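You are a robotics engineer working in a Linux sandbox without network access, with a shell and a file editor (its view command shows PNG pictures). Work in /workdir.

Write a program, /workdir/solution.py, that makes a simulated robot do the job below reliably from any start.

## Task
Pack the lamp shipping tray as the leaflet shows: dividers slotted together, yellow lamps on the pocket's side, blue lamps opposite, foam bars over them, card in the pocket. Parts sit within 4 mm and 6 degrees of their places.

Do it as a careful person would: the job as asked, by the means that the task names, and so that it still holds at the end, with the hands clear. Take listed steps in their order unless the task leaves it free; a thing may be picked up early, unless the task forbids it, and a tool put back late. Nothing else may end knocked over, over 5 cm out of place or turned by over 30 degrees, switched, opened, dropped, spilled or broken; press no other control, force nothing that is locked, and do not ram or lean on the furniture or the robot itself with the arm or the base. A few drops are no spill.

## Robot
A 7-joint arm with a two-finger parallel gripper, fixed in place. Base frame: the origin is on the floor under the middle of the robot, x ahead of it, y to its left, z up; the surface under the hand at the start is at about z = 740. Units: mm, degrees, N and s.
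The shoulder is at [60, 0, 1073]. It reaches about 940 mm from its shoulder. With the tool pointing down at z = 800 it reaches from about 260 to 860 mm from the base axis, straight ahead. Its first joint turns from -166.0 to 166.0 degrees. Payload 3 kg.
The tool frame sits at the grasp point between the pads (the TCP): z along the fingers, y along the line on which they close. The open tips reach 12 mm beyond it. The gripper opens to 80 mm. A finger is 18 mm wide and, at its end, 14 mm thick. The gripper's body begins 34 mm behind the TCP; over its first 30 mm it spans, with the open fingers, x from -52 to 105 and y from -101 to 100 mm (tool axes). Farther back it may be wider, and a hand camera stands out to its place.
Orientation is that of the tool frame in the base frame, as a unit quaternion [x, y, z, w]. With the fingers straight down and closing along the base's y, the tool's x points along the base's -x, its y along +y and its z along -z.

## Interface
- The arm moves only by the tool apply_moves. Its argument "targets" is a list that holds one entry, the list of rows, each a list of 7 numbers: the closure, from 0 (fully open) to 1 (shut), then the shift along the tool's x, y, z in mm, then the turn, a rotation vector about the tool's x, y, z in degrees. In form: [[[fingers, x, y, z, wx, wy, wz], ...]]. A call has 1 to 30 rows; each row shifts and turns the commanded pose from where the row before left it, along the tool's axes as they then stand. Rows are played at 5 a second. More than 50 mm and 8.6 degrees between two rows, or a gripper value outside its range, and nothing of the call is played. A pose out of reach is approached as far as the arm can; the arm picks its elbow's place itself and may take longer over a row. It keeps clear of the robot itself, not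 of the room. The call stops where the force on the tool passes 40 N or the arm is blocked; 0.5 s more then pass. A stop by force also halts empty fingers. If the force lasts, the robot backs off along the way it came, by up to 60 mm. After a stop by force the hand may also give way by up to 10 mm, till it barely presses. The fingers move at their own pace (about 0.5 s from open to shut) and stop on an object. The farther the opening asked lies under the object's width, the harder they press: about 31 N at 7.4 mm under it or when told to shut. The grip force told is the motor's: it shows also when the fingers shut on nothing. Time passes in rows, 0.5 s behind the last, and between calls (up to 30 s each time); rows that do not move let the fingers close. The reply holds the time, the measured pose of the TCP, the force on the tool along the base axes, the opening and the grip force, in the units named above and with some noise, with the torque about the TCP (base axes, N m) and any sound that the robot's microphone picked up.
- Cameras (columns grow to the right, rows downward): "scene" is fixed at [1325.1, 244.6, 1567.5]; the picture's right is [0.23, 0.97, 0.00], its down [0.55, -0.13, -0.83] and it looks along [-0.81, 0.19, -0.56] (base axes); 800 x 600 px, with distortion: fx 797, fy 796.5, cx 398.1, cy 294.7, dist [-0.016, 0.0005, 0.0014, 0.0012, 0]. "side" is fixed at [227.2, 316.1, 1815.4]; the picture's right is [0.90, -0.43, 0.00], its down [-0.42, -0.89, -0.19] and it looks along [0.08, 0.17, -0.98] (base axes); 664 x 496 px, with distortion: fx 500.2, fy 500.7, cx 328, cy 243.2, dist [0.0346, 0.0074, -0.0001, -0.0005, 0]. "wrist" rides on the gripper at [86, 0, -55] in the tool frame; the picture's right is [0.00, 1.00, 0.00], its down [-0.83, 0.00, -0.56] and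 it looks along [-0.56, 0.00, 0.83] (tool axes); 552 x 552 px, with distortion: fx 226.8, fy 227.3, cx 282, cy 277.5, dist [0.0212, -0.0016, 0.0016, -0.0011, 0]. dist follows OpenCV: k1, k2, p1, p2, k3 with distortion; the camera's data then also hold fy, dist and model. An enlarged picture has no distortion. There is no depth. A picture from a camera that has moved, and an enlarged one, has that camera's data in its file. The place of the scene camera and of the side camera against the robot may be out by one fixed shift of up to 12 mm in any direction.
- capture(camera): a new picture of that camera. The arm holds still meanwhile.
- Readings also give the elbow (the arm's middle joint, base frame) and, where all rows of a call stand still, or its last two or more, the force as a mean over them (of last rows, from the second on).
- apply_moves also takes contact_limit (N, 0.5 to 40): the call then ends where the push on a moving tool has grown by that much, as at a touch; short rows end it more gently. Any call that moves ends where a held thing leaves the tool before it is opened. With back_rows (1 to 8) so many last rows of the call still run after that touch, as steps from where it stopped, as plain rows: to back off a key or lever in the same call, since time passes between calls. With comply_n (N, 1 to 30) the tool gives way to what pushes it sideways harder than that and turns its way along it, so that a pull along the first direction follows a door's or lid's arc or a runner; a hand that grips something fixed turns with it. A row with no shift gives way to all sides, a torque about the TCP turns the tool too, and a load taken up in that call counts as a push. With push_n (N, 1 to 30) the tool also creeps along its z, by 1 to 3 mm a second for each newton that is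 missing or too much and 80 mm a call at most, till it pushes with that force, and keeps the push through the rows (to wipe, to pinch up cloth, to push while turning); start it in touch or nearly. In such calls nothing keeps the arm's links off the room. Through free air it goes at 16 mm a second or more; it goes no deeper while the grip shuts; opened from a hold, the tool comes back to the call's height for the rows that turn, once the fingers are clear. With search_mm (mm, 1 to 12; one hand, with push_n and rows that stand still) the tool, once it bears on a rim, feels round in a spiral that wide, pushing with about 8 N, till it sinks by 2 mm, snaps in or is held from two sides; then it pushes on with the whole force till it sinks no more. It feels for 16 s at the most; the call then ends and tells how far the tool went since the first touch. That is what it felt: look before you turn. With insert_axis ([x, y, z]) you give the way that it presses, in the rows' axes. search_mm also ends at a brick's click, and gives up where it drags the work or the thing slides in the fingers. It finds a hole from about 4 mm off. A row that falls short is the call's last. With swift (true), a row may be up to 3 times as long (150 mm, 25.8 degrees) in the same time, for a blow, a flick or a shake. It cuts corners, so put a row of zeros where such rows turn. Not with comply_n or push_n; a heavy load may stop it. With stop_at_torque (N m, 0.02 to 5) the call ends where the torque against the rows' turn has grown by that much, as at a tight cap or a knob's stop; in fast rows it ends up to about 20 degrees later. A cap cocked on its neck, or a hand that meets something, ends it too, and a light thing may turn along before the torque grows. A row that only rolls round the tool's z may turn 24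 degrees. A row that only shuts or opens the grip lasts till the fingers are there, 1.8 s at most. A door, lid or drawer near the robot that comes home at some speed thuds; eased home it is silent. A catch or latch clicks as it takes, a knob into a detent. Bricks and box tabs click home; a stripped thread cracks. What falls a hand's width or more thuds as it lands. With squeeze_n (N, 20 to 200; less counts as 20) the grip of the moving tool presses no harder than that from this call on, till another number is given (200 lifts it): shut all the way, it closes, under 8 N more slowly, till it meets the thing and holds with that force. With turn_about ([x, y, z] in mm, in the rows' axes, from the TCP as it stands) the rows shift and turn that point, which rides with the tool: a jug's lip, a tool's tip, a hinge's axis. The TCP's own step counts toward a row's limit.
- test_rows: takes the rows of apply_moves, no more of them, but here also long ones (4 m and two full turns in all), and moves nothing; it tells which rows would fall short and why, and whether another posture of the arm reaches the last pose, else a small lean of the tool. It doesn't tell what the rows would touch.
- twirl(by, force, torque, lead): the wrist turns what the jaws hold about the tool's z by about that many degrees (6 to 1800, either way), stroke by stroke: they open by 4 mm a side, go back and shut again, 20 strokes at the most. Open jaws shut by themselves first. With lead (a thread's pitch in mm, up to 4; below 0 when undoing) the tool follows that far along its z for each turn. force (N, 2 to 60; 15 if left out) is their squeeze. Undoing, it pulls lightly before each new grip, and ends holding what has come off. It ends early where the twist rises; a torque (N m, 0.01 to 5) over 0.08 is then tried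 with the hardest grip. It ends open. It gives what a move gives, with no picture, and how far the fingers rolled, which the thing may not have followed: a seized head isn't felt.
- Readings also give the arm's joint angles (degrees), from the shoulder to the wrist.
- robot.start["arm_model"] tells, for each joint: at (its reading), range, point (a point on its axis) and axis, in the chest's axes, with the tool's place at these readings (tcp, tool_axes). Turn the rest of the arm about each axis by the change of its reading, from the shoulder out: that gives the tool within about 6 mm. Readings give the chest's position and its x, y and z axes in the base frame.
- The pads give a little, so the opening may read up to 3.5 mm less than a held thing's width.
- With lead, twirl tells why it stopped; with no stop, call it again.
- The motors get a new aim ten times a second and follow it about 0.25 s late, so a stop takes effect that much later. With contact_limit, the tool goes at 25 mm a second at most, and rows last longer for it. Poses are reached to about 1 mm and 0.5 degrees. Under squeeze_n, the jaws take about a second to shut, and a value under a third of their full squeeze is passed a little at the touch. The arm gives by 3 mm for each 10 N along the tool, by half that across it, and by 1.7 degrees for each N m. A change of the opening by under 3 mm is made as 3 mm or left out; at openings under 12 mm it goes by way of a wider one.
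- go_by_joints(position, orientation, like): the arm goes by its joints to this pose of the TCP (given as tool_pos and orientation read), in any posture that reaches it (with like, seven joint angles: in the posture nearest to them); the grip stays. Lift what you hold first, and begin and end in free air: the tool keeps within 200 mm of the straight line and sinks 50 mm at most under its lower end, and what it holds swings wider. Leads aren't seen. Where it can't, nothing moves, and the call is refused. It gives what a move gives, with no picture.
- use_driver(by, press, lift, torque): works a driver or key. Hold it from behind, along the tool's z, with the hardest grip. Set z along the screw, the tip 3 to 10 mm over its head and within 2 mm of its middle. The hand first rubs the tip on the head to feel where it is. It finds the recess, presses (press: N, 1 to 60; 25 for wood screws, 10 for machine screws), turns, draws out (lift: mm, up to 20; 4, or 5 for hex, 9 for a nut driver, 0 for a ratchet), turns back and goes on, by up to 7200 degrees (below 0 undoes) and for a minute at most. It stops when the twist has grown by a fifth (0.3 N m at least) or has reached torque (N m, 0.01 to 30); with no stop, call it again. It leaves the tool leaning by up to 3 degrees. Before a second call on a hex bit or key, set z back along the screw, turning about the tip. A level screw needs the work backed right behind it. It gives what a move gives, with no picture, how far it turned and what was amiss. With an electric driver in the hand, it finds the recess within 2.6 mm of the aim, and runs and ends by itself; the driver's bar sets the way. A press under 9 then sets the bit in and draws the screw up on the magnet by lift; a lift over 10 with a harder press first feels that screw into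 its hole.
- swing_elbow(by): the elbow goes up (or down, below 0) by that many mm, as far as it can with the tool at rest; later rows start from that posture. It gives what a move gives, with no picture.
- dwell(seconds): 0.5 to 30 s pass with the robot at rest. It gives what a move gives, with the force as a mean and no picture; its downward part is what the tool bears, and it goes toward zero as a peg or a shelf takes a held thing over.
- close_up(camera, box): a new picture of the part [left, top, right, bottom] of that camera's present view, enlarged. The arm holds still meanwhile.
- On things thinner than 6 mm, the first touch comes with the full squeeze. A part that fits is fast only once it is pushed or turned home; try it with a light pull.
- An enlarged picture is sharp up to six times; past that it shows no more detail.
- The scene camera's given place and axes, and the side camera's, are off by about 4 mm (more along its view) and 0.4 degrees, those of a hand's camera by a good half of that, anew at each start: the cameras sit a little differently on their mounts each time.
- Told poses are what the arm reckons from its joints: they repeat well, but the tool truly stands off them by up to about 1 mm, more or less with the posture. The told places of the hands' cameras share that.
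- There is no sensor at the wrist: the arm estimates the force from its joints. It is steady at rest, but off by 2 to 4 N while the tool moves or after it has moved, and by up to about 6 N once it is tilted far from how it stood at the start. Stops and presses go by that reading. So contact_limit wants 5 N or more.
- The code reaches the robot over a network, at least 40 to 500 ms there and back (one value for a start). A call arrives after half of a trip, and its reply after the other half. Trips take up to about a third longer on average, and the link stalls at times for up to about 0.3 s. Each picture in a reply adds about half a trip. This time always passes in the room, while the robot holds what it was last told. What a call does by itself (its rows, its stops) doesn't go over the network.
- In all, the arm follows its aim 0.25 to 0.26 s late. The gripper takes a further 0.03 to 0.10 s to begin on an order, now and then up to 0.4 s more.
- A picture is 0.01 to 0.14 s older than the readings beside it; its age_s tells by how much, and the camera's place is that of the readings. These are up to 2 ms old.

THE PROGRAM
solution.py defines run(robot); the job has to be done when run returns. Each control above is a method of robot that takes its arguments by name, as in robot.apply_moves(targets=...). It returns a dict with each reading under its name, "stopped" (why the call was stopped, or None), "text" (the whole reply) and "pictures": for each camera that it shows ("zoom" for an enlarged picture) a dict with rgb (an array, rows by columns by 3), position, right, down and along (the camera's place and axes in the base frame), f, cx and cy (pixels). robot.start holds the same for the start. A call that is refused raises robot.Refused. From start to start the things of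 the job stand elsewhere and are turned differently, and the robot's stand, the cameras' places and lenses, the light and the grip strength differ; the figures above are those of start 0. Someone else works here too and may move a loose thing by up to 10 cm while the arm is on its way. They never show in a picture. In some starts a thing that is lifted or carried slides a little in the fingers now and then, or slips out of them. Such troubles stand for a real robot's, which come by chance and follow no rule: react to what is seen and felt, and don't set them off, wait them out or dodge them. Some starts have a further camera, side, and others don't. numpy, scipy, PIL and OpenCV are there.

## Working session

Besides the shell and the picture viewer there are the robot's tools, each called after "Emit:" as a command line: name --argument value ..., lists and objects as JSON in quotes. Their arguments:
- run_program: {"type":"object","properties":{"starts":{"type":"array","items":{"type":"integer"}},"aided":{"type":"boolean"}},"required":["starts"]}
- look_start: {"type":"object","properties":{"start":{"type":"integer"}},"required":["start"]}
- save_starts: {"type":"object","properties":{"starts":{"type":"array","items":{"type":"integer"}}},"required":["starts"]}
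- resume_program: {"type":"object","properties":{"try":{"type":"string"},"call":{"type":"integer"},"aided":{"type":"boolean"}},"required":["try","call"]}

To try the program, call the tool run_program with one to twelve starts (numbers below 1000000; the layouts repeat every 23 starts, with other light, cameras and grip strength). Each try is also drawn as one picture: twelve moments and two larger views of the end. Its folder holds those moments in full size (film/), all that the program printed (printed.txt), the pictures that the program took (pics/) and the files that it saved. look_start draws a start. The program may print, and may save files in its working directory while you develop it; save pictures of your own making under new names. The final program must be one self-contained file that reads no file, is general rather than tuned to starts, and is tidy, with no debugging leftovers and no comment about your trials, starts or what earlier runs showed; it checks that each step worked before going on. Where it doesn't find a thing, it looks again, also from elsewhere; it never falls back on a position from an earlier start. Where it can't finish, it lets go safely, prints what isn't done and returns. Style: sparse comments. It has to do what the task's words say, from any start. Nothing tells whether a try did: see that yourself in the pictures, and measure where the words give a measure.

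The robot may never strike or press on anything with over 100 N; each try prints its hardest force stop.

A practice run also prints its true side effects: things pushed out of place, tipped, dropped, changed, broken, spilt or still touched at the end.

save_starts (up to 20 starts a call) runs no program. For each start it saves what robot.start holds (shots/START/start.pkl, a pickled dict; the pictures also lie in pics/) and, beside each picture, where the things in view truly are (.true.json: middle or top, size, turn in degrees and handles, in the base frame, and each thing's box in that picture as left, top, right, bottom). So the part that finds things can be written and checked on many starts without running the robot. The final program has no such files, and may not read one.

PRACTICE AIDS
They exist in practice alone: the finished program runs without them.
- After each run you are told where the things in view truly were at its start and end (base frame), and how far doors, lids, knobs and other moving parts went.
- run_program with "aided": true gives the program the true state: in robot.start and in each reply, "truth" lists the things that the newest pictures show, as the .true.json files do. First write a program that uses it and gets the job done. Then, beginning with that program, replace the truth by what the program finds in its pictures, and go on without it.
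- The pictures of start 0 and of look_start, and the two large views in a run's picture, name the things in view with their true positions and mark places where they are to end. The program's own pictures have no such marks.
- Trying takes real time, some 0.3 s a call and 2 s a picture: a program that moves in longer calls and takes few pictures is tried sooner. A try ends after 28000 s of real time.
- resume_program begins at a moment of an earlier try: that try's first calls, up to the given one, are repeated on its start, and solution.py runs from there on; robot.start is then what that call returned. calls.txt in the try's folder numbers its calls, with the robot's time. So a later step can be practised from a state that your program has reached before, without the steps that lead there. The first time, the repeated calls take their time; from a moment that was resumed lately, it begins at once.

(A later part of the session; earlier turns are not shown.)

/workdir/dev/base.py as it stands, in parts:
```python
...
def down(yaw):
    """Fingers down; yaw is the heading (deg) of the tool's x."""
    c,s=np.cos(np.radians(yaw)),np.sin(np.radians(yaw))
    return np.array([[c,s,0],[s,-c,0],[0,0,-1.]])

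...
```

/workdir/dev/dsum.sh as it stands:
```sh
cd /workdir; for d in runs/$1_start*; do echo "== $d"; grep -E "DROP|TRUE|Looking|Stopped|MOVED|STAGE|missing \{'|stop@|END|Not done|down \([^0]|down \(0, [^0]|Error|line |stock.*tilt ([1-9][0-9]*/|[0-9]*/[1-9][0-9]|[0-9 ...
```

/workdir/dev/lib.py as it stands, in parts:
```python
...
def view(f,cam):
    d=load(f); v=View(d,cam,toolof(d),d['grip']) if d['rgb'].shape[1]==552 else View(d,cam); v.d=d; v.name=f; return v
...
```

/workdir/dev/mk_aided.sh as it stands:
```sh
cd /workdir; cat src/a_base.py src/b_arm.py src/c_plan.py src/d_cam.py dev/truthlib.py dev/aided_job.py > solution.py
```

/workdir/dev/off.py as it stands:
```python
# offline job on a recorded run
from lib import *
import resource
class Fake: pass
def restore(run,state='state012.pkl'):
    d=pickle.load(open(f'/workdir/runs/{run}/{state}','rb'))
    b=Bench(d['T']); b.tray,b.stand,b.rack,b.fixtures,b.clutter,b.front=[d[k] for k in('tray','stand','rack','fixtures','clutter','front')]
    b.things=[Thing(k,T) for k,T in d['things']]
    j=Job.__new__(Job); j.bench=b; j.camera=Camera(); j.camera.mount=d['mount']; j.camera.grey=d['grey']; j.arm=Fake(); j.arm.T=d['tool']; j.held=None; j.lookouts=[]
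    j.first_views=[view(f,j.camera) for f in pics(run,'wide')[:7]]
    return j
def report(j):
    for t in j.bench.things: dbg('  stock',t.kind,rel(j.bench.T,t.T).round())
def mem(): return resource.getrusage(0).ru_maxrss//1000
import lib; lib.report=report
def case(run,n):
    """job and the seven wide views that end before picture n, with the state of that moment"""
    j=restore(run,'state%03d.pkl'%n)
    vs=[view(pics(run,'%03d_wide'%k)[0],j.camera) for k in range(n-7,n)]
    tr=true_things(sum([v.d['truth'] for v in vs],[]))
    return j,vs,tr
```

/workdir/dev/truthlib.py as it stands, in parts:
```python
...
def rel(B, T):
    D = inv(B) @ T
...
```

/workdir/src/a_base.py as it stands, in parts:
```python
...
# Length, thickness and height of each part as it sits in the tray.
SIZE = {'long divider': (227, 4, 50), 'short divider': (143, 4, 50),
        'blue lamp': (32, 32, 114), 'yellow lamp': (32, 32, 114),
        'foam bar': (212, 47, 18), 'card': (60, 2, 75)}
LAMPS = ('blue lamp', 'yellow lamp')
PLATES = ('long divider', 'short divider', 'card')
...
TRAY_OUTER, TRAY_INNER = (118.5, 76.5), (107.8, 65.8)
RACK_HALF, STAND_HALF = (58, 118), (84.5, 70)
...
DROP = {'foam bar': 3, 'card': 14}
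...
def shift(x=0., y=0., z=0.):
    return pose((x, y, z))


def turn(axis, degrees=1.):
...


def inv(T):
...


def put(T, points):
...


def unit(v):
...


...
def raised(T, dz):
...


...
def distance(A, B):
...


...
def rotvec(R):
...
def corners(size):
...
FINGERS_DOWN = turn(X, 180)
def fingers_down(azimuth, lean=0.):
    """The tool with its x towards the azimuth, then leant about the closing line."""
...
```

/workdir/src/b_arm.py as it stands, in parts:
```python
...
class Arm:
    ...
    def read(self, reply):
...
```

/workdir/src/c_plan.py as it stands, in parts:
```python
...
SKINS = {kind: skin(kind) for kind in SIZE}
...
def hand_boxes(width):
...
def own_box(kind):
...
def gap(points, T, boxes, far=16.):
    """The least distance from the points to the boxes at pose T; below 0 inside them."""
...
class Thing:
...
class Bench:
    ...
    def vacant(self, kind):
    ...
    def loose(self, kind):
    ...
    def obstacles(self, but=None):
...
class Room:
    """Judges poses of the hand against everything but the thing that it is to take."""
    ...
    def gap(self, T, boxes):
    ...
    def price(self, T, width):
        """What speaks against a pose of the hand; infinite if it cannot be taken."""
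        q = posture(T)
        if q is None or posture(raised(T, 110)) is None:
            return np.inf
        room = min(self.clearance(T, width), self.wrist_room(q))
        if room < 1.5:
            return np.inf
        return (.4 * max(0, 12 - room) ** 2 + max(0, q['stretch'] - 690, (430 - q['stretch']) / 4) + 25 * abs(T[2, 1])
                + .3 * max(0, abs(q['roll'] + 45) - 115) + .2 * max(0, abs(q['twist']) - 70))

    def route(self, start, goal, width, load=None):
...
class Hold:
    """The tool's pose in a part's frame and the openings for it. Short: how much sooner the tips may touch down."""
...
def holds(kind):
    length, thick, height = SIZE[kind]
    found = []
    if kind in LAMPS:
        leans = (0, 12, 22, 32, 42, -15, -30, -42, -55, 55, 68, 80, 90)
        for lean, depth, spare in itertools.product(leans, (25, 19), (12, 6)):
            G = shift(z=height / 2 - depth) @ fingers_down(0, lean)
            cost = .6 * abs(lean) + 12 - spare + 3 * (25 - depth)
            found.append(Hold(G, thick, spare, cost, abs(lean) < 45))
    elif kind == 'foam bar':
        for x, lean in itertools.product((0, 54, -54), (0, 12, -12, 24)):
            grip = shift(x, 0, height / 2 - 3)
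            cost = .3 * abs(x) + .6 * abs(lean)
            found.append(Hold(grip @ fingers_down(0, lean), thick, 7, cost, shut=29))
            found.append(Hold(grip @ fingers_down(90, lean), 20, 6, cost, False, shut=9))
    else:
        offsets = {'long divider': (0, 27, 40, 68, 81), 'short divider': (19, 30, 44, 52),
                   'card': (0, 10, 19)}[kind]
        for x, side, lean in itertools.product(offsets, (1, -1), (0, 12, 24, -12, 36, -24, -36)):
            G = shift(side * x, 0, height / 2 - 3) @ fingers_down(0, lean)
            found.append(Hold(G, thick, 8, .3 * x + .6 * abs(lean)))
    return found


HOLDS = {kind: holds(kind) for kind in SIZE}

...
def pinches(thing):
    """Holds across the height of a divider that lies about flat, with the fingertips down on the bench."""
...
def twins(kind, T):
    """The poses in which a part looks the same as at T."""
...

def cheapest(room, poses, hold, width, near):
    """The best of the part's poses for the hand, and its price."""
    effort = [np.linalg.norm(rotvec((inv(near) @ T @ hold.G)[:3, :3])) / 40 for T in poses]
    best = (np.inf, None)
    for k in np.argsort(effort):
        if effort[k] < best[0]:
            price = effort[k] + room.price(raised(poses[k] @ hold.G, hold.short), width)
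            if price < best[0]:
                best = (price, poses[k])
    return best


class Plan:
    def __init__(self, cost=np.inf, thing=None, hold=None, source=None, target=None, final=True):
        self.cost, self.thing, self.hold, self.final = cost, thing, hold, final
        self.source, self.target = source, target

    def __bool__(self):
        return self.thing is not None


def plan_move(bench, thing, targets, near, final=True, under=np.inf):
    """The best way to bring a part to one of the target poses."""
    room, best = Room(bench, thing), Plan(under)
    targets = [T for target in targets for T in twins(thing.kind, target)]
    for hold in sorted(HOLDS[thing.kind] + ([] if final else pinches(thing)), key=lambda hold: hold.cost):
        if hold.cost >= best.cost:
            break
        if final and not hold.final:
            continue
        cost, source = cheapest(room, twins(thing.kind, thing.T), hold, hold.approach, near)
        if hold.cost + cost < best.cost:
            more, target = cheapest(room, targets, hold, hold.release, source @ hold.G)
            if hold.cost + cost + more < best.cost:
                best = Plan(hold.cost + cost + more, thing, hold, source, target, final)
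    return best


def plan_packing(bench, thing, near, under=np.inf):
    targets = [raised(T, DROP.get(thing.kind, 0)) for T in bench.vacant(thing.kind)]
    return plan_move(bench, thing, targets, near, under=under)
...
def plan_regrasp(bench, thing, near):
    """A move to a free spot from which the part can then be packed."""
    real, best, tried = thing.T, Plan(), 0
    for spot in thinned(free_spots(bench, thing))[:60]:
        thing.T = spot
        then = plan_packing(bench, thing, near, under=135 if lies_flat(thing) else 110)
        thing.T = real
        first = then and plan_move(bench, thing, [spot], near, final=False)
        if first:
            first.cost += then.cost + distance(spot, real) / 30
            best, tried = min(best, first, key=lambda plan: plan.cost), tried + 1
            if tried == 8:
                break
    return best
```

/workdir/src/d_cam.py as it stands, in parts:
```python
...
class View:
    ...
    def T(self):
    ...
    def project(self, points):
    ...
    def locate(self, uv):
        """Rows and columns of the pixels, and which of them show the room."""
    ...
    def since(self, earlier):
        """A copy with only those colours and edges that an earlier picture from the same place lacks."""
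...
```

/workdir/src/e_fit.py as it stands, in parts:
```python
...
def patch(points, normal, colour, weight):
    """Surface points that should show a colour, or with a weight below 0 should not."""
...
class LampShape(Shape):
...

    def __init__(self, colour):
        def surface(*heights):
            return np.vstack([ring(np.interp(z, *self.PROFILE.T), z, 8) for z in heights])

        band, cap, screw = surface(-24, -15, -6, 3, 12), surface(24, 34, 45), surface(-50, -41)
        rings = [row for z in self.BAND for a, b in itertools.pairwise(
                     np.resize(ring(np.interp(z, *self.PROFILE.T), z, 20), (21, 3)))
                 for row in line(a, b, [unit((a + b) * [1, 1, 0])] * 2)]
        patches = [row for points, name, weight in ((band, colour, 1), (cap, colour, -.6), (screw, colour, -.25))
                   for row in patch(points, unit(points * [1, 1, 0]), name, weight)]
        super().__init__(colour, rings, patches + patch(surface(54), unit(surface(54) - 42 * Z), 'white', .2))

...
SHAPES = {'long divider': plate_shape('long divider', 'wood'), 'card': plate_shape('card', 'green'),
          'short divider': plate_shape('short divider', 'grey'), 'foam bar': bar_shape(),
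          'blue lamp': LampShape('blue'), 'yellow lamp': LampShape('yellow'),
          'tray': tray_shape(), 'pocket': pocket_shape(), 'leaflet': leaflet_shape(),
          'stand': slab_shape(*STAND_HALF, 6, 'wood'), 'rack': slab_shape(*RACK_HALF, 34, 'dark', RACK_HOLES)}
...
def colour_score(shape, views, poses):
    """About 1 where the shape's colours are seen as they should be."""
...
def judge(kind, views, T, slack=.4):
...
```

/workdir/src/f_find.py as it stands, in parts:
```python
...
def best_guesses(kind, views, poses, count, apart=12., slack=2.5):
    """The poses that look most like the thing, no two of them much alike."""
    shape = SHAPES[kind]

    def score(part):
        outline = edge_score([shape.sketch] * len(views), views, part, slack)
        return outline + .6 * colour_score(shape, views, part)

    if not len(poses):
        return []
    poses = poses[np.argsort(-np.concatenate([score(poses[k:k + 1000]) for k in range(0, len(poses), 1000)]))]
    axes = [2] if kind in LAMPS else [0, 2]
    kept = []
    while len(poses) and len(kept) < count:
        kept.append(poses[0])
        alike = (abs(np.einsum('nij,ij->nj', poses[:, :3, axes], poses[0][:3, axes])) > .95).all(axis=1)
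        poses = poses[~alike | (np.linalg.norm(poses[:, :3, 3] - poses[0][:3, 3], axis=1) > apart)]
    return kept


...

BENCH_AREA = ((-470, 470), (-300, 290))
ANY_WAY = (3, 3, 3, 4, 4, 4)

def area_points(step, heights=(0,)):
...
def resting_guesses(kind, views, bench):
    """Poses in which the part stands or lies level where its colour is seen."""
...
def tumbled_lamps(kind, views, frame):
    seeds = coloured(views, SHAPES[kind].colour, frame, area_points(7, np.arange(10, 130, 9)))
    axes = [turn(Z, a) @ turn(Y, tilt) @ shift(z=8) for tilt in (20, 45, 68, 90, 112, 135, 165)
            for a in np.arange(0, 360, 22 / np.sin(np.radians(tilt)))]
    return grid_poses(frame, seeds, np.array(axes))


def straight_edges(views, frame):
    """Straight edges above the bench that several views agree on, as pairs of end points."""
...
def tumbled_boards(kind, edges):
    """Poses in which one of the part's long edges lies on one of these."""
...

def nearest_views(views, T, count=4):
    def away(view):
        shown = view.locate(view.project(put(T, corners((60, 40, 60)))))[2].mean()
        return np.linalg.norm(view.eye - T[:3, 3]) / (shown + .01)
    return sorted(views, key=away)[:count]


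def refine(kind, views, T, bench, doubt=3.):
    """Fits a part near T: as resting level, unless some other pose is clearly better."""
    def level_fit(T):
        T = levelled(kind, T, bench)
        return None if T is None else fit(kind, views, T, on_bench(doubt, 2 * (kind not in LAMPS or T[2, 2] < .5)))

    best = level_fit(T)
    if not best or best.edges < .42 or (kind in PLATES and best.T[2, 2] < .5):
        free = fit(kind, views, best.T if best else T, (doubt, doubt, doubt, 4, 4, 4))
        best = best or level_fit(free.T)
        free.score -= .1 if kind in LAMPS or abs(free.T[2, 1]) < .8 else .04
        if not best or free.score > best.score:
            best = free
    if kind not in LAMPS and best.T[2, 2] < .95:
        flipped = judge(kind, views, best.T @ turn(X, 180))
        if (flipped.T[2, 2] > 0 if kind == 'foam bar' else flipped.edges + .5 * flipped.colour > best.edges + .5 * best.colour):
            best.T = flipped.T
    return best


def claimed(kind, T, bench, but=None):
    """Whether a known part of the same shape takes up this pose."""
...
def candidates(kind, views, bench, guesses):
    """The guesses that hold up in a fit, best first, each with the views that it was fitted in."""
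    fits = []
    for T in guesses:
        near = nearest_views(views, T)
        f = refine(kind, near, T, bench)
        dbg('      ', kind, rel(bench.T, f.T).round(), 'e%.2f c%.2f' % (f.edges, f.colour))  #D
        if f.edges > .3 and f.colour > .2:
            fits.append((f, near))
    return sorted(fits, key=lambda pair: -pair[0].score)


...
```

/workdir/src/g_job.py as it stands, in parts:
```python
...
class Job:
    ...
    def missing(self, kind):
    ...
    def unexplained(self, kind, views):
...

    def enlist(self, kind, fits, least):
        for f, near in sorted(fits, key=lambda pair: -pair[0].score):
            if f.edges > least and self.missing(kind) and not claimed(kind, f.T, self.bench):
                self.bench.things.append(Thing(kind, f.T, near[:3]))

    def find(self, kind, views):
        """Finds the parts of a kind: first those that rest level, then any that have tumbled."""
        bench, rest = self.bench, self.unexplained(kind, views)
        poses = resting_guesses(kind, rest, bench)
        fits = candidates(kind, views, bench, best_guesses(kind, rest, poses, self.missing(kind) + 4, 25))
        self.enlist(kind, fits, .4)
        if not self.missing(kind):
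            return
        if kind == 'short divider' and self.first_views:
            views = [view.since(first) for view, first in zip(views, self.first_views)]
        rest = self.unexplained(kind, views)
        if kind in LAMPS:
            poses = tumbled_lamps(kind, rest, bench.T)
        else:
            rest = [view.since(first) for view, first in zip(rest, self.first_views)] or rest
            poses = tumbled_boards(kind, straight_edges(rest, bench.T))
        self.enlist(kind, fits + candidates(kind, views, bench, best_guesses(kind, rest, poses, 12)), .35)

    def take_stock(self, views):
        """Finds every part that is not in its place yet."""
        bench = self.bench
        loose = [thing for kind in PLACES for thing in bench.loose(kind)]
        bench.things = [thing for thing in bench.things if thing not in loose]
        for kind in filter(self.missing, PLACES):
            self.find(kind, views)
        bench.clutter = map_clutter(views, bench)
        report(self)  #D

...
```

```bash
cd /workdir; sh dev/dsum.sh 015 130 45
```

```text
== runs/015_start18
DROP blue lamp row 13 at [-97. 5. 240.]
 stock blue lamp [-202. -81. 65. 45. 0.] err[-105.2 -55.6 -15.6] tilt 0/145
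 missing {'yellow lamp': 1} front -274.5 [call 174 p33 t262
 TRUE blue lamp [-97. -25. 81. 119.] 145
DROP blue lamp row 12 at [ 18. 28. 241.]
 stock blue lamp [-202. -19. 65. 45. 0.] err[-103.7 6.1 -15.6] tilt 0/145
 stock yellow lamp [-121. 135. 16. -0. 90.] err[0.1 0.6 0.4] tilt 90/91
 missing {'yellow lamp': 1} front -274.5 [call 241 p46 t373
 TRUE yellow lamp [-121. 135. 16. 86.] 91
 TRUE blue lamp [-98. -25. 81. 119.] 145
DROP blue lamp row 14 at [-148. 12. 241.]
 stock blue lamp [ -97. -26. 82. -180. 143.] err[-0.1 -0.5 1.7] tilt 143/145
 stock yellow lamp [-121. 135. 16. -1. 90.] err[0.1 0.5 0.4] tilt 90/91
 missing {'yellow lamp': 1} front -274.5 [call 309 p59 t480
 TRUE yellow lamp [-121. 135. 16. 86.] 91
 TRUE blue lamp [-158. 26. 15. 3.] 89
 TRUE blue lamp [-97. -25. 81. 119.] 145
Looking again: no blue lamp within reach [call 309 p59 t480
DROP yellow lamp row 13 at [-111. -87. 240.]
 stock blue lamp [-97. -25. 82. 180. 143.] err[-0.3 -0.3 1.4] tilt 143/145
 stock yellow lamp [-136. -121. 16. 114. 90.] err[0.6 1.2 0.4] tilt 90/90
 stock yellow lamp [-121. 135. 16. -0. 90.] err[0.1 0.6 0.4] tilt 90/91
 missing {'yellow lamp': 1} front -274.5 [call 356 p68 t563
 TRUE yellow lamp [-137. -122. 16. 24.] 90
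 TRUE yellow lamp [-121. 135. 16. 86.] 91
 TRUE blue lamp [-158. 26. 15. 3.] 89
 TRUE blue lamp [-97. -25. 81. 119.] 145
yellow lamp STAGE cost 111 G [ 0. 0. 32.] [ -0. -80. 0.] from [-136. -121. 16. 114. 90.] to [-140. -120. 57. 0. 0.] [call 379 p72 
DROP yellow lamp row 9 at [-127. -142. 180.]
 stock blue lamp [-97. -26. 82. 179. 143.] err[0.1 0.1 1.6] tilt 143/145
 stock yellow lamp [-149. -105. 16. 91. 90.] err[0.6 1.2 1.4] tilt 90/89
 stock yellow lamp [-121. 136. 16. -1. 90.] err[0.1 0.9 0.4] tilt 90/91
 missing {'yellow lamp': 1} front -274.5 [call 428 p81 t711
 TRUE yellow lamp [-149. -106. 15. 2.] 89
 TRUE yellow lamp [-121. 135. 16. 86.] 91
 TRUE blue lamp [-158. 26. 15. 3.] 89
 TRUE blue lamp [-98. -26. 81. 119.] 145
Looking again: no yellow lamp within reach [call 428 p81 t711
Not done: blue lamp, yellow lamp, foam bar, card
END [call 428 p81 t711
== runs/015_start19
DROP blue lamp row 8 at [-320. -163. 240.]
DROP blue lamp row 7 at [-205. -105. 241.]
 stock blue lamp [-347. -108. 16. -28. 90.] err[3. 0. 2.2] tilt 90/88
 TRUE blue lamp [-350. -108. 14. 63.] 88
DROP blue lamp row 7 at [-104. 122. 240.]
 stock blue lamp [-347. -108. 16. -28. 90.] err[ 2.8 -0.1 2.2] tilt 90/88
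 TRUE blue lamp [-350. -108. 14. 63.] 88
Looking again: no blue lamp within reach [call 330 p63 t474
DROP yellow lamp row 13 at [-86. -39. 240.]
 stock blue lamp [-347. -108. 16. -29. 90.] err[2.9 0.1 2.2] tilt 90/88
 stock yellow lamp [-76. -27. 78. 62. 45.] err[ 0.3 -0.5 0.3] tilt 45/46
 TRUE yellow lamp [-76. -27. 78. -57.] 46
 TRUE blue lamp [-350. -108. 14. 63.] 88
DROP yellow lamp row 9 at [-103. -88. 239.]
 stock blue lamp [-347. -108. 16. 152. 90.] err[2.7 0. 2.2] tilt 90/88
 stock yellow lamp [-121. -150. 23. 16. 73.] err[ 0.6 -0.4 -1.6] tilt 73/75
 TRUE yellow lamp [-121. -150. 25. -56.] 75
 TRUE blue lamp [-350. -108. 14. 63.] 88
DROP yellow lamp row 13 at [-230. 117. 240.]
 stock blue lamp [-347. -108. 16. 152. 90.] err[3.1 0.1 2.2] tilt 90/88
 stock yellow lamp [-121. -150. 24. 10. 75.] err[ 0.3 -0.1 -0.7] tilt 75/75
 stock yellow lamp [-276. 242. 16. -77. 90.] err[ 2.4 -3.6 1.2] tilt 90/89
 TRUE yellow lamp [-121. -150. 25. -56.] 75
 TRUE yellow lamp [-279. 246. 15. -167.] 89
 TRUE blue lamp [-350. -108. 14. 63.] 88
yellow lamp STAGE cost 126 G [ 0. 0. 32.] [ -0. -90. 0.] from [-121. -150. 24. 58. 75.] to [-180. -200. 57. 15. 0.] [call 513 p98 
Looking again: no yellow lamp within reach [call 552 p106 t860
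Not done: blue lamp, yellow lamp, foam bar, card
END [call 552 p106 t860
== runs/015_start20
DROP blue lamp row 9 at [-281. -70. 240.]
DROP blue lamp row 6 at [-328. -95. 241.]
DROP blue lamp row 12 at [-112. 35. 241.]
 stock blue lamp [-202. -143. 65. 45. 0.] err[ -47.5 -136.5 49. ] tilt 0/90
 stock yellow lamp [ 430. 294. 118. -165. 113.] err[660.4 146.9 60.9] tilt 113/0
 TRUE blue lamp [-154. -6. 16. 173.] 90
blue lamp STAGE cost 88 G [ 0. 0. 32.] [ -0. -42. 0.] from [-313. 123. 57. 105. 0.] to [-360. -99. 57. 75. 0.] [call 330 p63 t500
DROP blue lamp row 13 at [-357. -92. 234.]
 stock blue lamp [-154. -4. 26. -88. 112.] err[ 0.5 2.2 10.3] tilt 112/90
 stock yellow lamp [-448. -91. 16. 87. 90.] err[0.5 1.3 1. ] tilt 90/88
 missing {'yellow lamp': 1} front -274.0 [call 380 p72 t576
 TRUE yellow lamp [-448. -92. 15. 180.] 88
 TRUE blue lamp [-631. -264. 15. 41.] 89
 TRUE blue lamp [-154. -6. 16. 173.] 90
Looking again: no blue lamp within reach [call 380 p72 t576
DROP yellow lamp row 10 at [-177. -96. 240.]
 stock blue lamp [-155. -6. 16. 82. 90.] err[-0.7 0.5 0. ] tilt 90/90
 stock yellow lamp [-448. -91. 16. -93. 90.] err[0.4 1. 1. ] tilt 90/88
 stock yellow lamp [-108. -176. 16. -126. 90.] err[-1.2 -1.2 0. ] tilt 90/90
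 missing {'yellow lamp': 1} front -274.0 [call 424 p81 t653
 TRUE yellow lamp [-448. -92. 15. 180.] 88
 TRUE yellow lamp [-106. -175. 16. 144.] 90
 TRUE blue lamp [-631. -264. 15. 41.] 89
 TRUE blue lamp [-154. -6. 16. 173.] 90
DROP yellow lamp row 5 at [-450. -131. 240.]
 stock blue lamp [-155. -6. 16. -98. 90.] err[-0.8 0.5 0. ] tilt 90/90
 stock yellow lamp [-107. -176. 16. 54. 90.] err[-1. -1.2 0. ] tilt 90/90
 stock yellow lamp [-368. -101. 16. 94. 90.] err[-0.4 0.8 0. ] tilt 90/91
 missing {'yellow lamp': 1} front -274.0 [call 493 p94 t797
 TRUE yellow lamp [-367. -101. 16. 6.] 91
 TRUE yellow lamp [-106. -175. 16. 144.] 90
 TRUE blue lamp [-631. -264. 15. 41.] 89
 TRUE blue lamp [-154. -6. 16. 173.] 90
yellow lamp STAGE cost 127 G [ 0. 0. 32.] [ -0. -68. 0.] from [-368. -101. 16. 94. 90.] to [-360. -99. 57. -150. 0.] [call 493 p94
Looking again: no yellow lamp within reach [call 530 p102 t894
Not done: blue lamp, yellow lamp, foam bar, card
END [call 530 p102 t894
== runs/015_start8
 stock yellow lamp [-219. 111. 32. -98. 63.] err[ 0.9 0.4 -0.1] tilt 63/66
DROP blue lamp row 10 at [-267. -108. 241.]
 stock blue lamp [-364. -70. 16. -102. 90.] err[-0.2 -0.2 1.1] tilt 90/89
 stock yellow lamp [-219. 111. 32. -99. 63.] err[ 0.9 0.6 -0.3] tilt 63/66
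 stock yellow lamp [-393. -65. 16. 81. 90.] err[ 0.2 -0.7 1.1] tilt 90/89
 TRUE yellow lamp [-394. -65. 15. 169.] 89
 TRUE yellow lamp [-220. 111. 32. 170.] 66
 TRUE blue lamp [-364. -70. 15. -13.] 89
DROP blue lamp row 8 at [-63. -80. 241.]
 stock blue lamp [-364. -70. 16. -102. 90.] err[-0.4 -0.2 1.1] tilt 90/89
 stock yellow lamp [-394. -65. 16. -100. 90.] err[-0.2 -0.8 1.1] tilt 90/89
 stock yellow lamp [-219. 119. 28. -105. 123.] err[ 1. 8.4 -3.9] tilt 123/66
 TRUE yellow lamp [-394. -65. 15. 169.] 89
 TRUE yellow lamp [-220. 111. 32. 170.] 66
 TRUE blue lamp [-364. -70. 15. -13.] 89
DROP blue lamp row 13 at [-266. 134. 239.]
 stock blue lamp [-364. -71. 16. 78. 90.] err[-0.3 -0.4 1.1] tilt 90/89
 stock blue lamp [-348. 201. 16. -78. 90.] err[ 0.6 -2.2 2.1] tilt 90/88
 stock yellow lamp [-219. 111. 32. -98. 63.] err[0.9 0.2 0.2] tilt 63/66
 stock yellow lamp [-393. -65. 16. 81. 90.] err[ 0.1 -0.9 1.1] tilt 90/89
 TRUE yellow lamp [-394. -65. 15. 169.] 89
 TRUE yellow lamp [-220. 111. 32. 170.] 66
 TRUE blue lamp [-364. -70. 15. -13.] 89
 TRUE blue lamp [-349. 203. 14. 14.] 88
Looking again: no blue lamp within reach [call 302 p59 t506
DROP yellow lamp row 10 at [-56. -49. 240.]
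 stock blue lamp [-364. -70. 16. -102. 90.] err[-0.1 0. 1.1] tilt 90/89
 stock blue lamp [-348. 202. 16. 103. 90.] err[ 0.5 -1.4 2.1] tilt 90/88
 stock yellow lamp [ -45. -160. 16. 104. 90.] err[ 0.4 -0.2 0.1] tilt 90/90
 missing {'yellow lamp': 2} front -274.5 [call 347 p68 t588
 TRUE yellow lamp [-394. -65. 15. 169.] 89
 TRUE yellow lamp [ -46. -159. 16. -166.] 90
 TRUE yellow lamp [-220. 111. 32. 170.] 66
 TRUE blue lamp [-364. -70. 15. -13.] 89
 TRUE blue lamp [-349. 203. 14. 14.] 88
Looking again: no yellow lamp within reach [call 369 p72 t648
Not done: blue lamp, yellow lamp, foam bar, card
END [call 369 p72 t648
```

```bash
cd /workdir; python3 - <<'E'
s=open('src/f_find.py').read()
a=s.index("def nearest_views"); b=s.index("def refine")
s=s[:a]+'''def best_views(kind, views, T, count=4):
    """The views that show a part near T from closest by and least hidden."""
    def worth(view):
        shown = view.locate(view.project(put(T, corners(SIZE[kind]))))[2].mean()
        if kind in LAMPS:
            shown *= np.clip(colour_score(SHAPES[kind], [view], T[None])[0], .05, .5)
        return -shown / np.linalg.norm(view.eye - T[:3, 3])
    return sorted(views, key=worth)[:count]


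'''+s[b:]
s=s.replace("near = nearest_views(views, T)","near = best_views(kind, views, T)")
s=s.replace("area_points(7, np.arange(10, 130, 9)))","area_points(7, np.arange(10, 130, 9)), .4)")
s=s.replace("(doubt, doubt, doubt, 4, 4, 4))","(doubt, doubt, doubt) + (7 if kind in LAMPS else 4,) * 3)")
open('src/f_find.py','w').write(s)
s=open('src/g_job.py').read()
a=s.index("    def enlist"); b=s.index("    def take_stock")
s=s[:a]+'''    def enlist(self, kind, fits, least):
        for f, near in sorted(fits, key=lambda pair: -pair[0].score):
            if f.edges > least and self.missing(kind) and not claimed(kind, f.T, self.bench):
                self.bench.things.append(Thing(kind, f.T, near[:3]))

    def find(self, kind, views):
        """Finds the parts of a kind: first those that rest level, then any that have tumbled."""
        bench, rest = self.bench, self.unexplained(kind, views)
        poses = resting_guesses(kind, rest, bench)
        fits = candidates(kind, views, bench, best_guesses(kind, rest, poses, self.missing(kind) + 4, 25))
        self.enlist(kind, fits, .45)
        if kind == 'short divider' and self.first_views and self.missing(kind):
            views = [view.since(first) for view, first in zip(views, self.first_views)]
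        for _ in range(self.missing(kind)):
            rest = self.unexplained(kind, views)
            if kind in LAMPS:
                poses = tumbled_lamps(kind, rest, bench.T)
            else:
                rest = [view.since(first) for view, first in zip(rest, self.first_views)] or rest
                poses = tumbled_boards(kind, straight_edges(rest, bench.T))
            fits += candidates(kind, views, bench, best_guesses(kind, rest, poses, 10))
            self.enlist(kind, fits, .45)
            if not self.missing(kind):
                break
        self.enlist(kind, fits, .33)

'''+s[b:]
open('src/g_job.py','w').write(s)
E
cd dev; cat > p6.py <<'E'
from off import *
# re-find the parts of one kind in recorded surveys
for a in sys.argv[1:]:
    run,n,kind=a.split(':'); kind={'b':'blue lamp','y':'yellow lamp','s':'short divider','l':'long divider','c':'card','f':'foam bar'}[kind]
    j,vs,tr=case('0'+run,int(n)); b=j.bench
    b.things=[t for t in b.things if t not in b.loose(kind)]
    t=time.time(); j.find(kind,vs); out=''
    for th in b.loose(kind):
        c=min([x for x in tr if x.kind==kind],key=lambda x:distance(x.T,th.T)); f=judge(kind,th.views,th.T)
        if th.tilt>2 or distance(c.T,th.T)>3: out+=' | %s e%.2f c%.2f d%.0f t%.0f'%(rel(b.T,th.T)[:3].round(),f.edges,f.colour,distance(c.T,th.T),th.tilt-c.raw['tilt'])
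    print(a,'%.0fs'%(time.time()-t),'missing',j.missing(kind),out,flush=True)
E
(python3 p6.py 15_start18:33:b 15_start18:33:y 15_start18:59:b 15_start18:81:y 15_start20:72:b 15_start20:72:y &  python3 p6.py 15_start8:68:y 15_start8:59:y 15_start8:12:y 15_start20:94:y 15_start20:81:y 15_start19:63:b; wait) | cut -c1-220
```

```text
15_start18:33:b 2s missing 0  | [-202.  -81.   65.] e0.66 c0.34 d120 t-145
15_start18:33:y 7s missing 0  | [439. 298. 113.] e0.37 c0.41 d717 t108
15_start18:59:b 8s missing 0  | [-97. -26.  82.] e0.59 c0.80 d2 t-2
15_start8:68:y 17s missing 0  | [ -45. -160.   16.] e0.69 c0.78 d1 t0 | [-393.  -65.   16.] e0.56 c0.65 d1 t1 | [-218.  118.   29.] e0.49 c0.76 d8 t57
15_start8:59:y 8s missing 0  | [-219.  111.   33.] e0.76 c0.74 d1 t-2 | [-393.  -65.   16.] e0.57 c0.66 d1 t1
15_start18:81:y 19s missing 1  | [-149. -105.   16.] e0.68 c0.85 d2 t1 | [-121.  136.   16.] e0.61 c0.83 d1 t-1
15_start20:72:b 7s missing 0  | [-154.   -2.   20.] e0.46 c0.70 d6 t18
15_start20:72:y 14s missing 1  | [-448.  -91.   16.] e0.70 c0.81 d2 t2Traceback (most recent call last):
  File "/workdir/dev/p6.py", line 5, in <module>
    j,vs,tr=case('0'+run,int(n)); b=j.bench
            ~~~~^^^^^^^^^^^^^^^^
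  File "/workdir/dev/off.py", line 19, in case
    vs=[view(pics(run,'%03d_wide'%k)[0],j.camera) for k in range(n-7,n)]
             ~~~~~~~~~~~~~~~~~~~~~~~^^^
IndexError: list index out of range
```

```bash
cd /workdir; python3 - <<'E'
s=open('src/e_fit.py').read()
s=s.replace("    def __init__(self, colour):\n        def surface","    def __init__(self, colour, other):\n        def surface")
s=s.replace("""        patches = [row for points, name, weight in ((band, colour, 1), (cap, colour, -.6), (screw, colour, -.25))
                   for row in patch(points, unit(points * [1, 1, 0]), name, weight)]""","""        parts = ((band, colour, 1), (band, other, -.8), (cap, colour, -.6), (screw, colour, -.25))
        patches = [row for points, name, weight in parts for row in patch(points, unit(points * [1, 1, 0]), name, weight)]""")
s=s.replace("LampShape('blue')","LampShape('blue', 'yellow')").replace("LampShape('yellow')","LampShape('yellow', 'blue')")
open('src/e_fit.py','w').write(s)
s=open('src/f_find.py').read()
s=s.replace("""    axes = [2] if kind in LAMPS else [0, 2]
""","")
s=s.replace("""        alike = (abs(np.einsum('nij,ij->nj', poses[:, :3, axes], poses[0][:3, axes])) > .95).all(axis=1)
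""","""        x, _, z = np.einsum('nij,ij->jn', poses[:, :3, :3], poses[0][:3, :3])
        alike = z > .95 if kind in LAMPS else np.minimum(abs(x), abs(z)) > .95
""")
s=s.replace("""    axes = [turn(Z, a) @ turn(Y, tilt) @ shift(z=8) for tilt in (20, 45, 68, 90, 112, 135, 165)""","""    axes = [turn(Z, a) @ turn(Y, tilt) @ shift(z=8) for tilt in (1, 22, 45, 68, 90, 112, 135, 160)""")
s=s.replace("BENCH_AREA = ((-470, 470), (-300, 290))\nANY_WAY = (3, 3, 3, 4, 4, 4)","BENCH_AREA = ((-660, 600), (-290, 280))")
open('src/f_find.py','w').write(s)

s=open('src/c_plan.py').read()
a=s.index("        leans = (0, 12, 22"); b=s.index("    elif kind == 'foam bar':")
s=s[:a]+'''        leans = (0, 12, 22, 32, -15, -30, *np.outer((1, -1), (42, 55, 68, 80, 90, 110, 130, 150)).ravel(), 180)
        for lean, (z, dislike), spare in itertools.product(leans, ((32, 0), (38, 18), (5, 12), (-43, 30)), (12, 6, 3.5)):
            G = shift(z=z) @ fingers_down(0, lean)
            if gap(SKINS[kind], G, hand_boxes(0)[:5]) > 4:
                final = abs(lean) < 45 and z > 30
                found.append(Hold(G, 32 if z > 0 else 24, spare, .6 * min(abs(lean), 60) + 12 - spare + dislike, final))
'''+s[b:]
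a=s.index("def cheapest")
s=s[:a]+'''def cheapest(room, poses, hold, width, near):
    """The best of the part's poses for the hand, and its price."""
    tools = [raised(T @ hold.G, hold.short) for T in poses]
    effort = [np.linalg.norm(rotvec((inv(near) @ T)[:3, :3])) / 40 + 25 * abs(T[2, 1]) if T[2, 2] < .15 else np.inf
              for T in tools]
    best = (np.inf, None)
    for k in np.argsort(effort):
        if effort[k] < best[0]:
            price = effort[k] + room.price(tools[k], width)
            if price < best[0]:
                best = (price, poses[k])
    return best


class Plan:
    """A part, how to hold it, and the poses in which it is taken and put down."""

    def __init__(self, cost=np.inf, thing=None, hold=None, source=None, target=None, final=False):
        self.cost, self.thing, self.hold, self.final = cost, thing, hold, final
        self.source, self.target = source, target

    def __bool__(self):
        return self.thing is not None


def plan_pick(room, thing, hold, near):
    cost, source = cheapest(room, twins(thing.kind, thing.T), hold, hold.approach, near)
    return Plan(hold.cost + cost, thing, hold, source)


def plan_put(room, pick, targets, final):
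    thing, hold = pick.thing, pick.hold
    targets = [T for target in targets for T in twins(thing.kind, target)]
    cost, target = cheapest(room, targets, hold, hold.release, pick.source @ hold.G)
    return Plan(pick.cost + cost, thing, hold, pick.source, target, final)


def plan_packing(bench, thing, near, under=np.inf):
    """The best way to bring a part straight into a vacant place."""
    room, best = Room(bench, thing), Plan(under)
    targets = [raised(T, DROP.get(thing.kind, 0)) for T in bench.vacant(thing.kind)]
    for hold in HOLDS[thing.kind]:
        if hold.final and hold.cost < best.cost:
            pick = plan_pick(room, thing, hold, near)
            if pick.cost < best.cost:
                best = min(best, plan_put(room, pick, targets, True), key=lambda plan: plan.cost)
    return best


def thinned(poses, count):
    kept = []
    for T in poses:
        if all(distance(T, K) > 45 or not np.allclose(T[:3, :3], K[:3, :3]) for K in kept):
            kept.append(T)
            if len(kept) == count:
                break
    return kept


def free_spots(bench, thing, lying):
    """Where a part can be put down, nearest first. A lying plate juts over the front edge."""
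    _, thick, height = SIZE[thing.kind]
    grid = functools.partial(lattice, np.arange(-360, 420, 20))
    if lying and thing.kind in PLATES:
        spots = [shift(x, bench.front + 16, thick / 2) @ turn(Z, yaw) @ turn(X, 90)
                 for x, yaw in grid((-70, -45, -25, 25, 45, 70))]
    elif lying:
        spots = [shift(x, y, thick / 2) @ turn(Z, yaw) @ turn(Y, 90)
                 for x, y, yaw in grid(np.arange(bench.front + 75, 140, 30), range(0, 360, 45))]
    else:
        spots = [shift(x, y, height / 2) @ turn(Z, yaw) for x, y, yaw in grid(
            np.arange(bench.front + 15, 140, 20), (0,) if thing.kind in LAMPS else (0, 90))]
        spots = [T for T in spots if put(T, corners(SIZE[thing.kind]))[:, 1].min() > bench.front + 8]
    others = bench.obstacles(thing)
    others = others[others[:, 2] > bench.top + 1]
    spots = sorted((bench.T @ T for T in spots), key=lambda T: distance(T, thing.T))
    inside = [(bench.tray, TRAY_OUTER), (bench.rack, RACK_HALF)]
    return thinned((T for T in spots if gap(others, T, own_box(thing.kind)[None], 30) > (25 if lying else 12)
                    and not any(all(abs(put(inv(F), T[:3, 3])[:2]) < half) for F, half in inside)), 60)


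def plan_regrasp(bench, thing, near):
    """A move to a free spot from which the part can then be packed."""
    room, picks = Room(bench, thing), {}
    for hold in HOLDS[thing.kind] + pinches(thing):
        pick = plan_pick(room, thing, hold, near)
        if pick.cost < picks.get(hold.G.tobytes(), Plan()).cost:
            picks[hold.G.tobytes()] = pick
    picks = sorted(picks.values(), key=lambda pick: pick.cost)[:16]
    plans, real = [], thing.T
    for lying in (False, True)[:1 + (thing.kind != 'foam bar')]:
        for spot in free_spots(bench, thing, lying) if picks else ():
            first = min((plan_put(room, pick, [spot], False) for pick in picks), key=lambda plan: plan.cost)
            if np.isfinite(first.cost):
                thing.T = spot
                first.cost += plan_packing(bench, thing, near, 135).cost + distance(spot, real) / 30
                thing.T = real
                plans += [first] * bool(first.cost < np.inf)
            if len(plans) == 8:
                break
        if plans:
            break
    return min(plans, key=lambda plan: plan.cost, default=Plan())
'''
s=s.replace(""" + 25 * abs(T[2, 1])
                + .3 * max""","""
                + .3 * max""")
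s=s.replace("HOLDS = {kind: holds(kind) for kind in SIZE}","HOLDS = {kind: sorted(holds(kind), key=lambda hold: hold.cost) for kind in SIZE}")
s=s.replace("""                thing.T = spot
                first.cost += plan_packing(bench, thing, near, 135).cost + distance(spot, real) / 30
                thing.T = real
                plans += [first] * bool(first.cost < np.inf)
""","""                thing.T = spot
                then = plan_packing(bench, thing, near, 135)
                thing.T = real
                if then:
                    first.cost += then.cost + distance(spot, real) / 30
                    plans.append(first)
""")
open('src/c_plan.py','w').write(s)
s=open('src/g_job.py').read()
s=s.replace("self.enlist(kind, fits, .33)","self.enlist(kind, fits, .38)")
open('src/g_job.py','w').write(s)
E
cd dev; cat >> p6.py <<'E'
    for th in b.loose(kind):
        if th.tilt<5: continue
        t=time.time(); p=plan_packing(b,th,j.arm.T)
        if p.cost>110: p=plan_regrasp(b,th,j.arm.T) or p
        print('      ',rel(b.T,th.T)[[0,1,4]].round(),'%.0fs'%(time.time()-t),'NONE' if not p else ('packs' if p.final else 'stage',round(p.cost),p.hold.G[2,3].round(),rotvec((p.hold.G@FINGERS_DOWN)[:3,:3])[1].round(),p.hold.approach,rel(b.T,p.target)[[0,1,4]].round()).__repr__().replace('np.float64','').replace('array',''),flush=True)
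E
(python3 p6.py 15_start18:33:b 15_start18:59:b 15_start18:81:y 15_start20:72:b 15_start20:72:y > /tmp/a1 2>&1 &  python3 p6.py 15_start8:68:y 15_start8:59:b 15_start8:12:y 15_start20:81:y 15_start19:106:y >/tmp/a2 2>&1; wait); cat /tmp/a1 /tmp/a2 | cut -c1-200
```

```text
15_start18:33:b 10s missing 0  | [-96. -25.  82.] e0.61 c0.80 d1 t-2
       [-96. -25. 143.] 9s ('stage', 199, (-43.0), (80.0), 48, ([-200., -240.,    0.]))
15_start18:59:b 11s missing 0  | [-97. -26.  82.] e0.59 c0.80 d1 t-2
       [-97. -26. 143.] 10s ('stage', 207, (-43.0), (80.0), 48, ([-320., -240.,    0.]))
15_start18:81:y 27s missing 1  | [-149. -105.   16.] e0.68 c0.84 d2 t1 | [-121.  136.   16.] e0.60 c0.83 d1 t-1
       [-149. -105.   90.] 5s NONE
       [-121.  136.   90.] 3s NONE
15_start20:72:b 10s missing 0  | [-154.   -2.   20.] e0.45 c0.72 d6 t19
       [-154.   -2.  109.] 3s NONE
15_start20:72:y 18s missing 1  | [-448.  -91.   16.] e0.70 c0.81 d2 t2
       [-448.  -91.   90.] 40s ('stage', 154, (38.0), (-80.0), 44, ([-240., -239.,    0.]))
15_start8:68:y 32s missing 0  | [ -45. -160.   16.] e0.70 c0.78 d1 t-0 | [-219.  111.   32.] e0.74 c0.76 d1 t-2 | [-393.  -65.   16.] e0.56 c0.56 d1 t1
       [ -45. -160.   90.] 20s ('stage', 137, (5.0), (90.0), 56, ([-320., -240.,    0.]))
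       [-219.  111.   64.] 4s ('packs', 88, (32.0), (-42.0), 56, ([ 81., -33.,   0.]))
       [-393.  -65.   90.] 3s NONE
15_start8:59:b 12s missing 0  | [-364.  -71.   16.] e0.66 c0.76 d1 t1 | [-348.  201.   16.] e0.55 c0.84 d3 t2
       [-364.  -71.   90.] 2s NONE
       [-348.  201.   90.] 1s NONE
Traceback (most recent call last):
  File "/workdir/dev/p6.py", line 5, in <module>
    j,vs,tr=case('0'+run,int(n)); b=j.bench
            ~~~~^^^^^^^^^^^^^^^^
  File "/workdir/dev/off.py", line 19, in case
    vs=[view(pics(run,'%03d_wide'%k)[0],j.camera) for k in range(n-7,n)]
             ~~~~~~~~~~~~~~~~~~~~~~~^^^
IndexError: list index out of range
```

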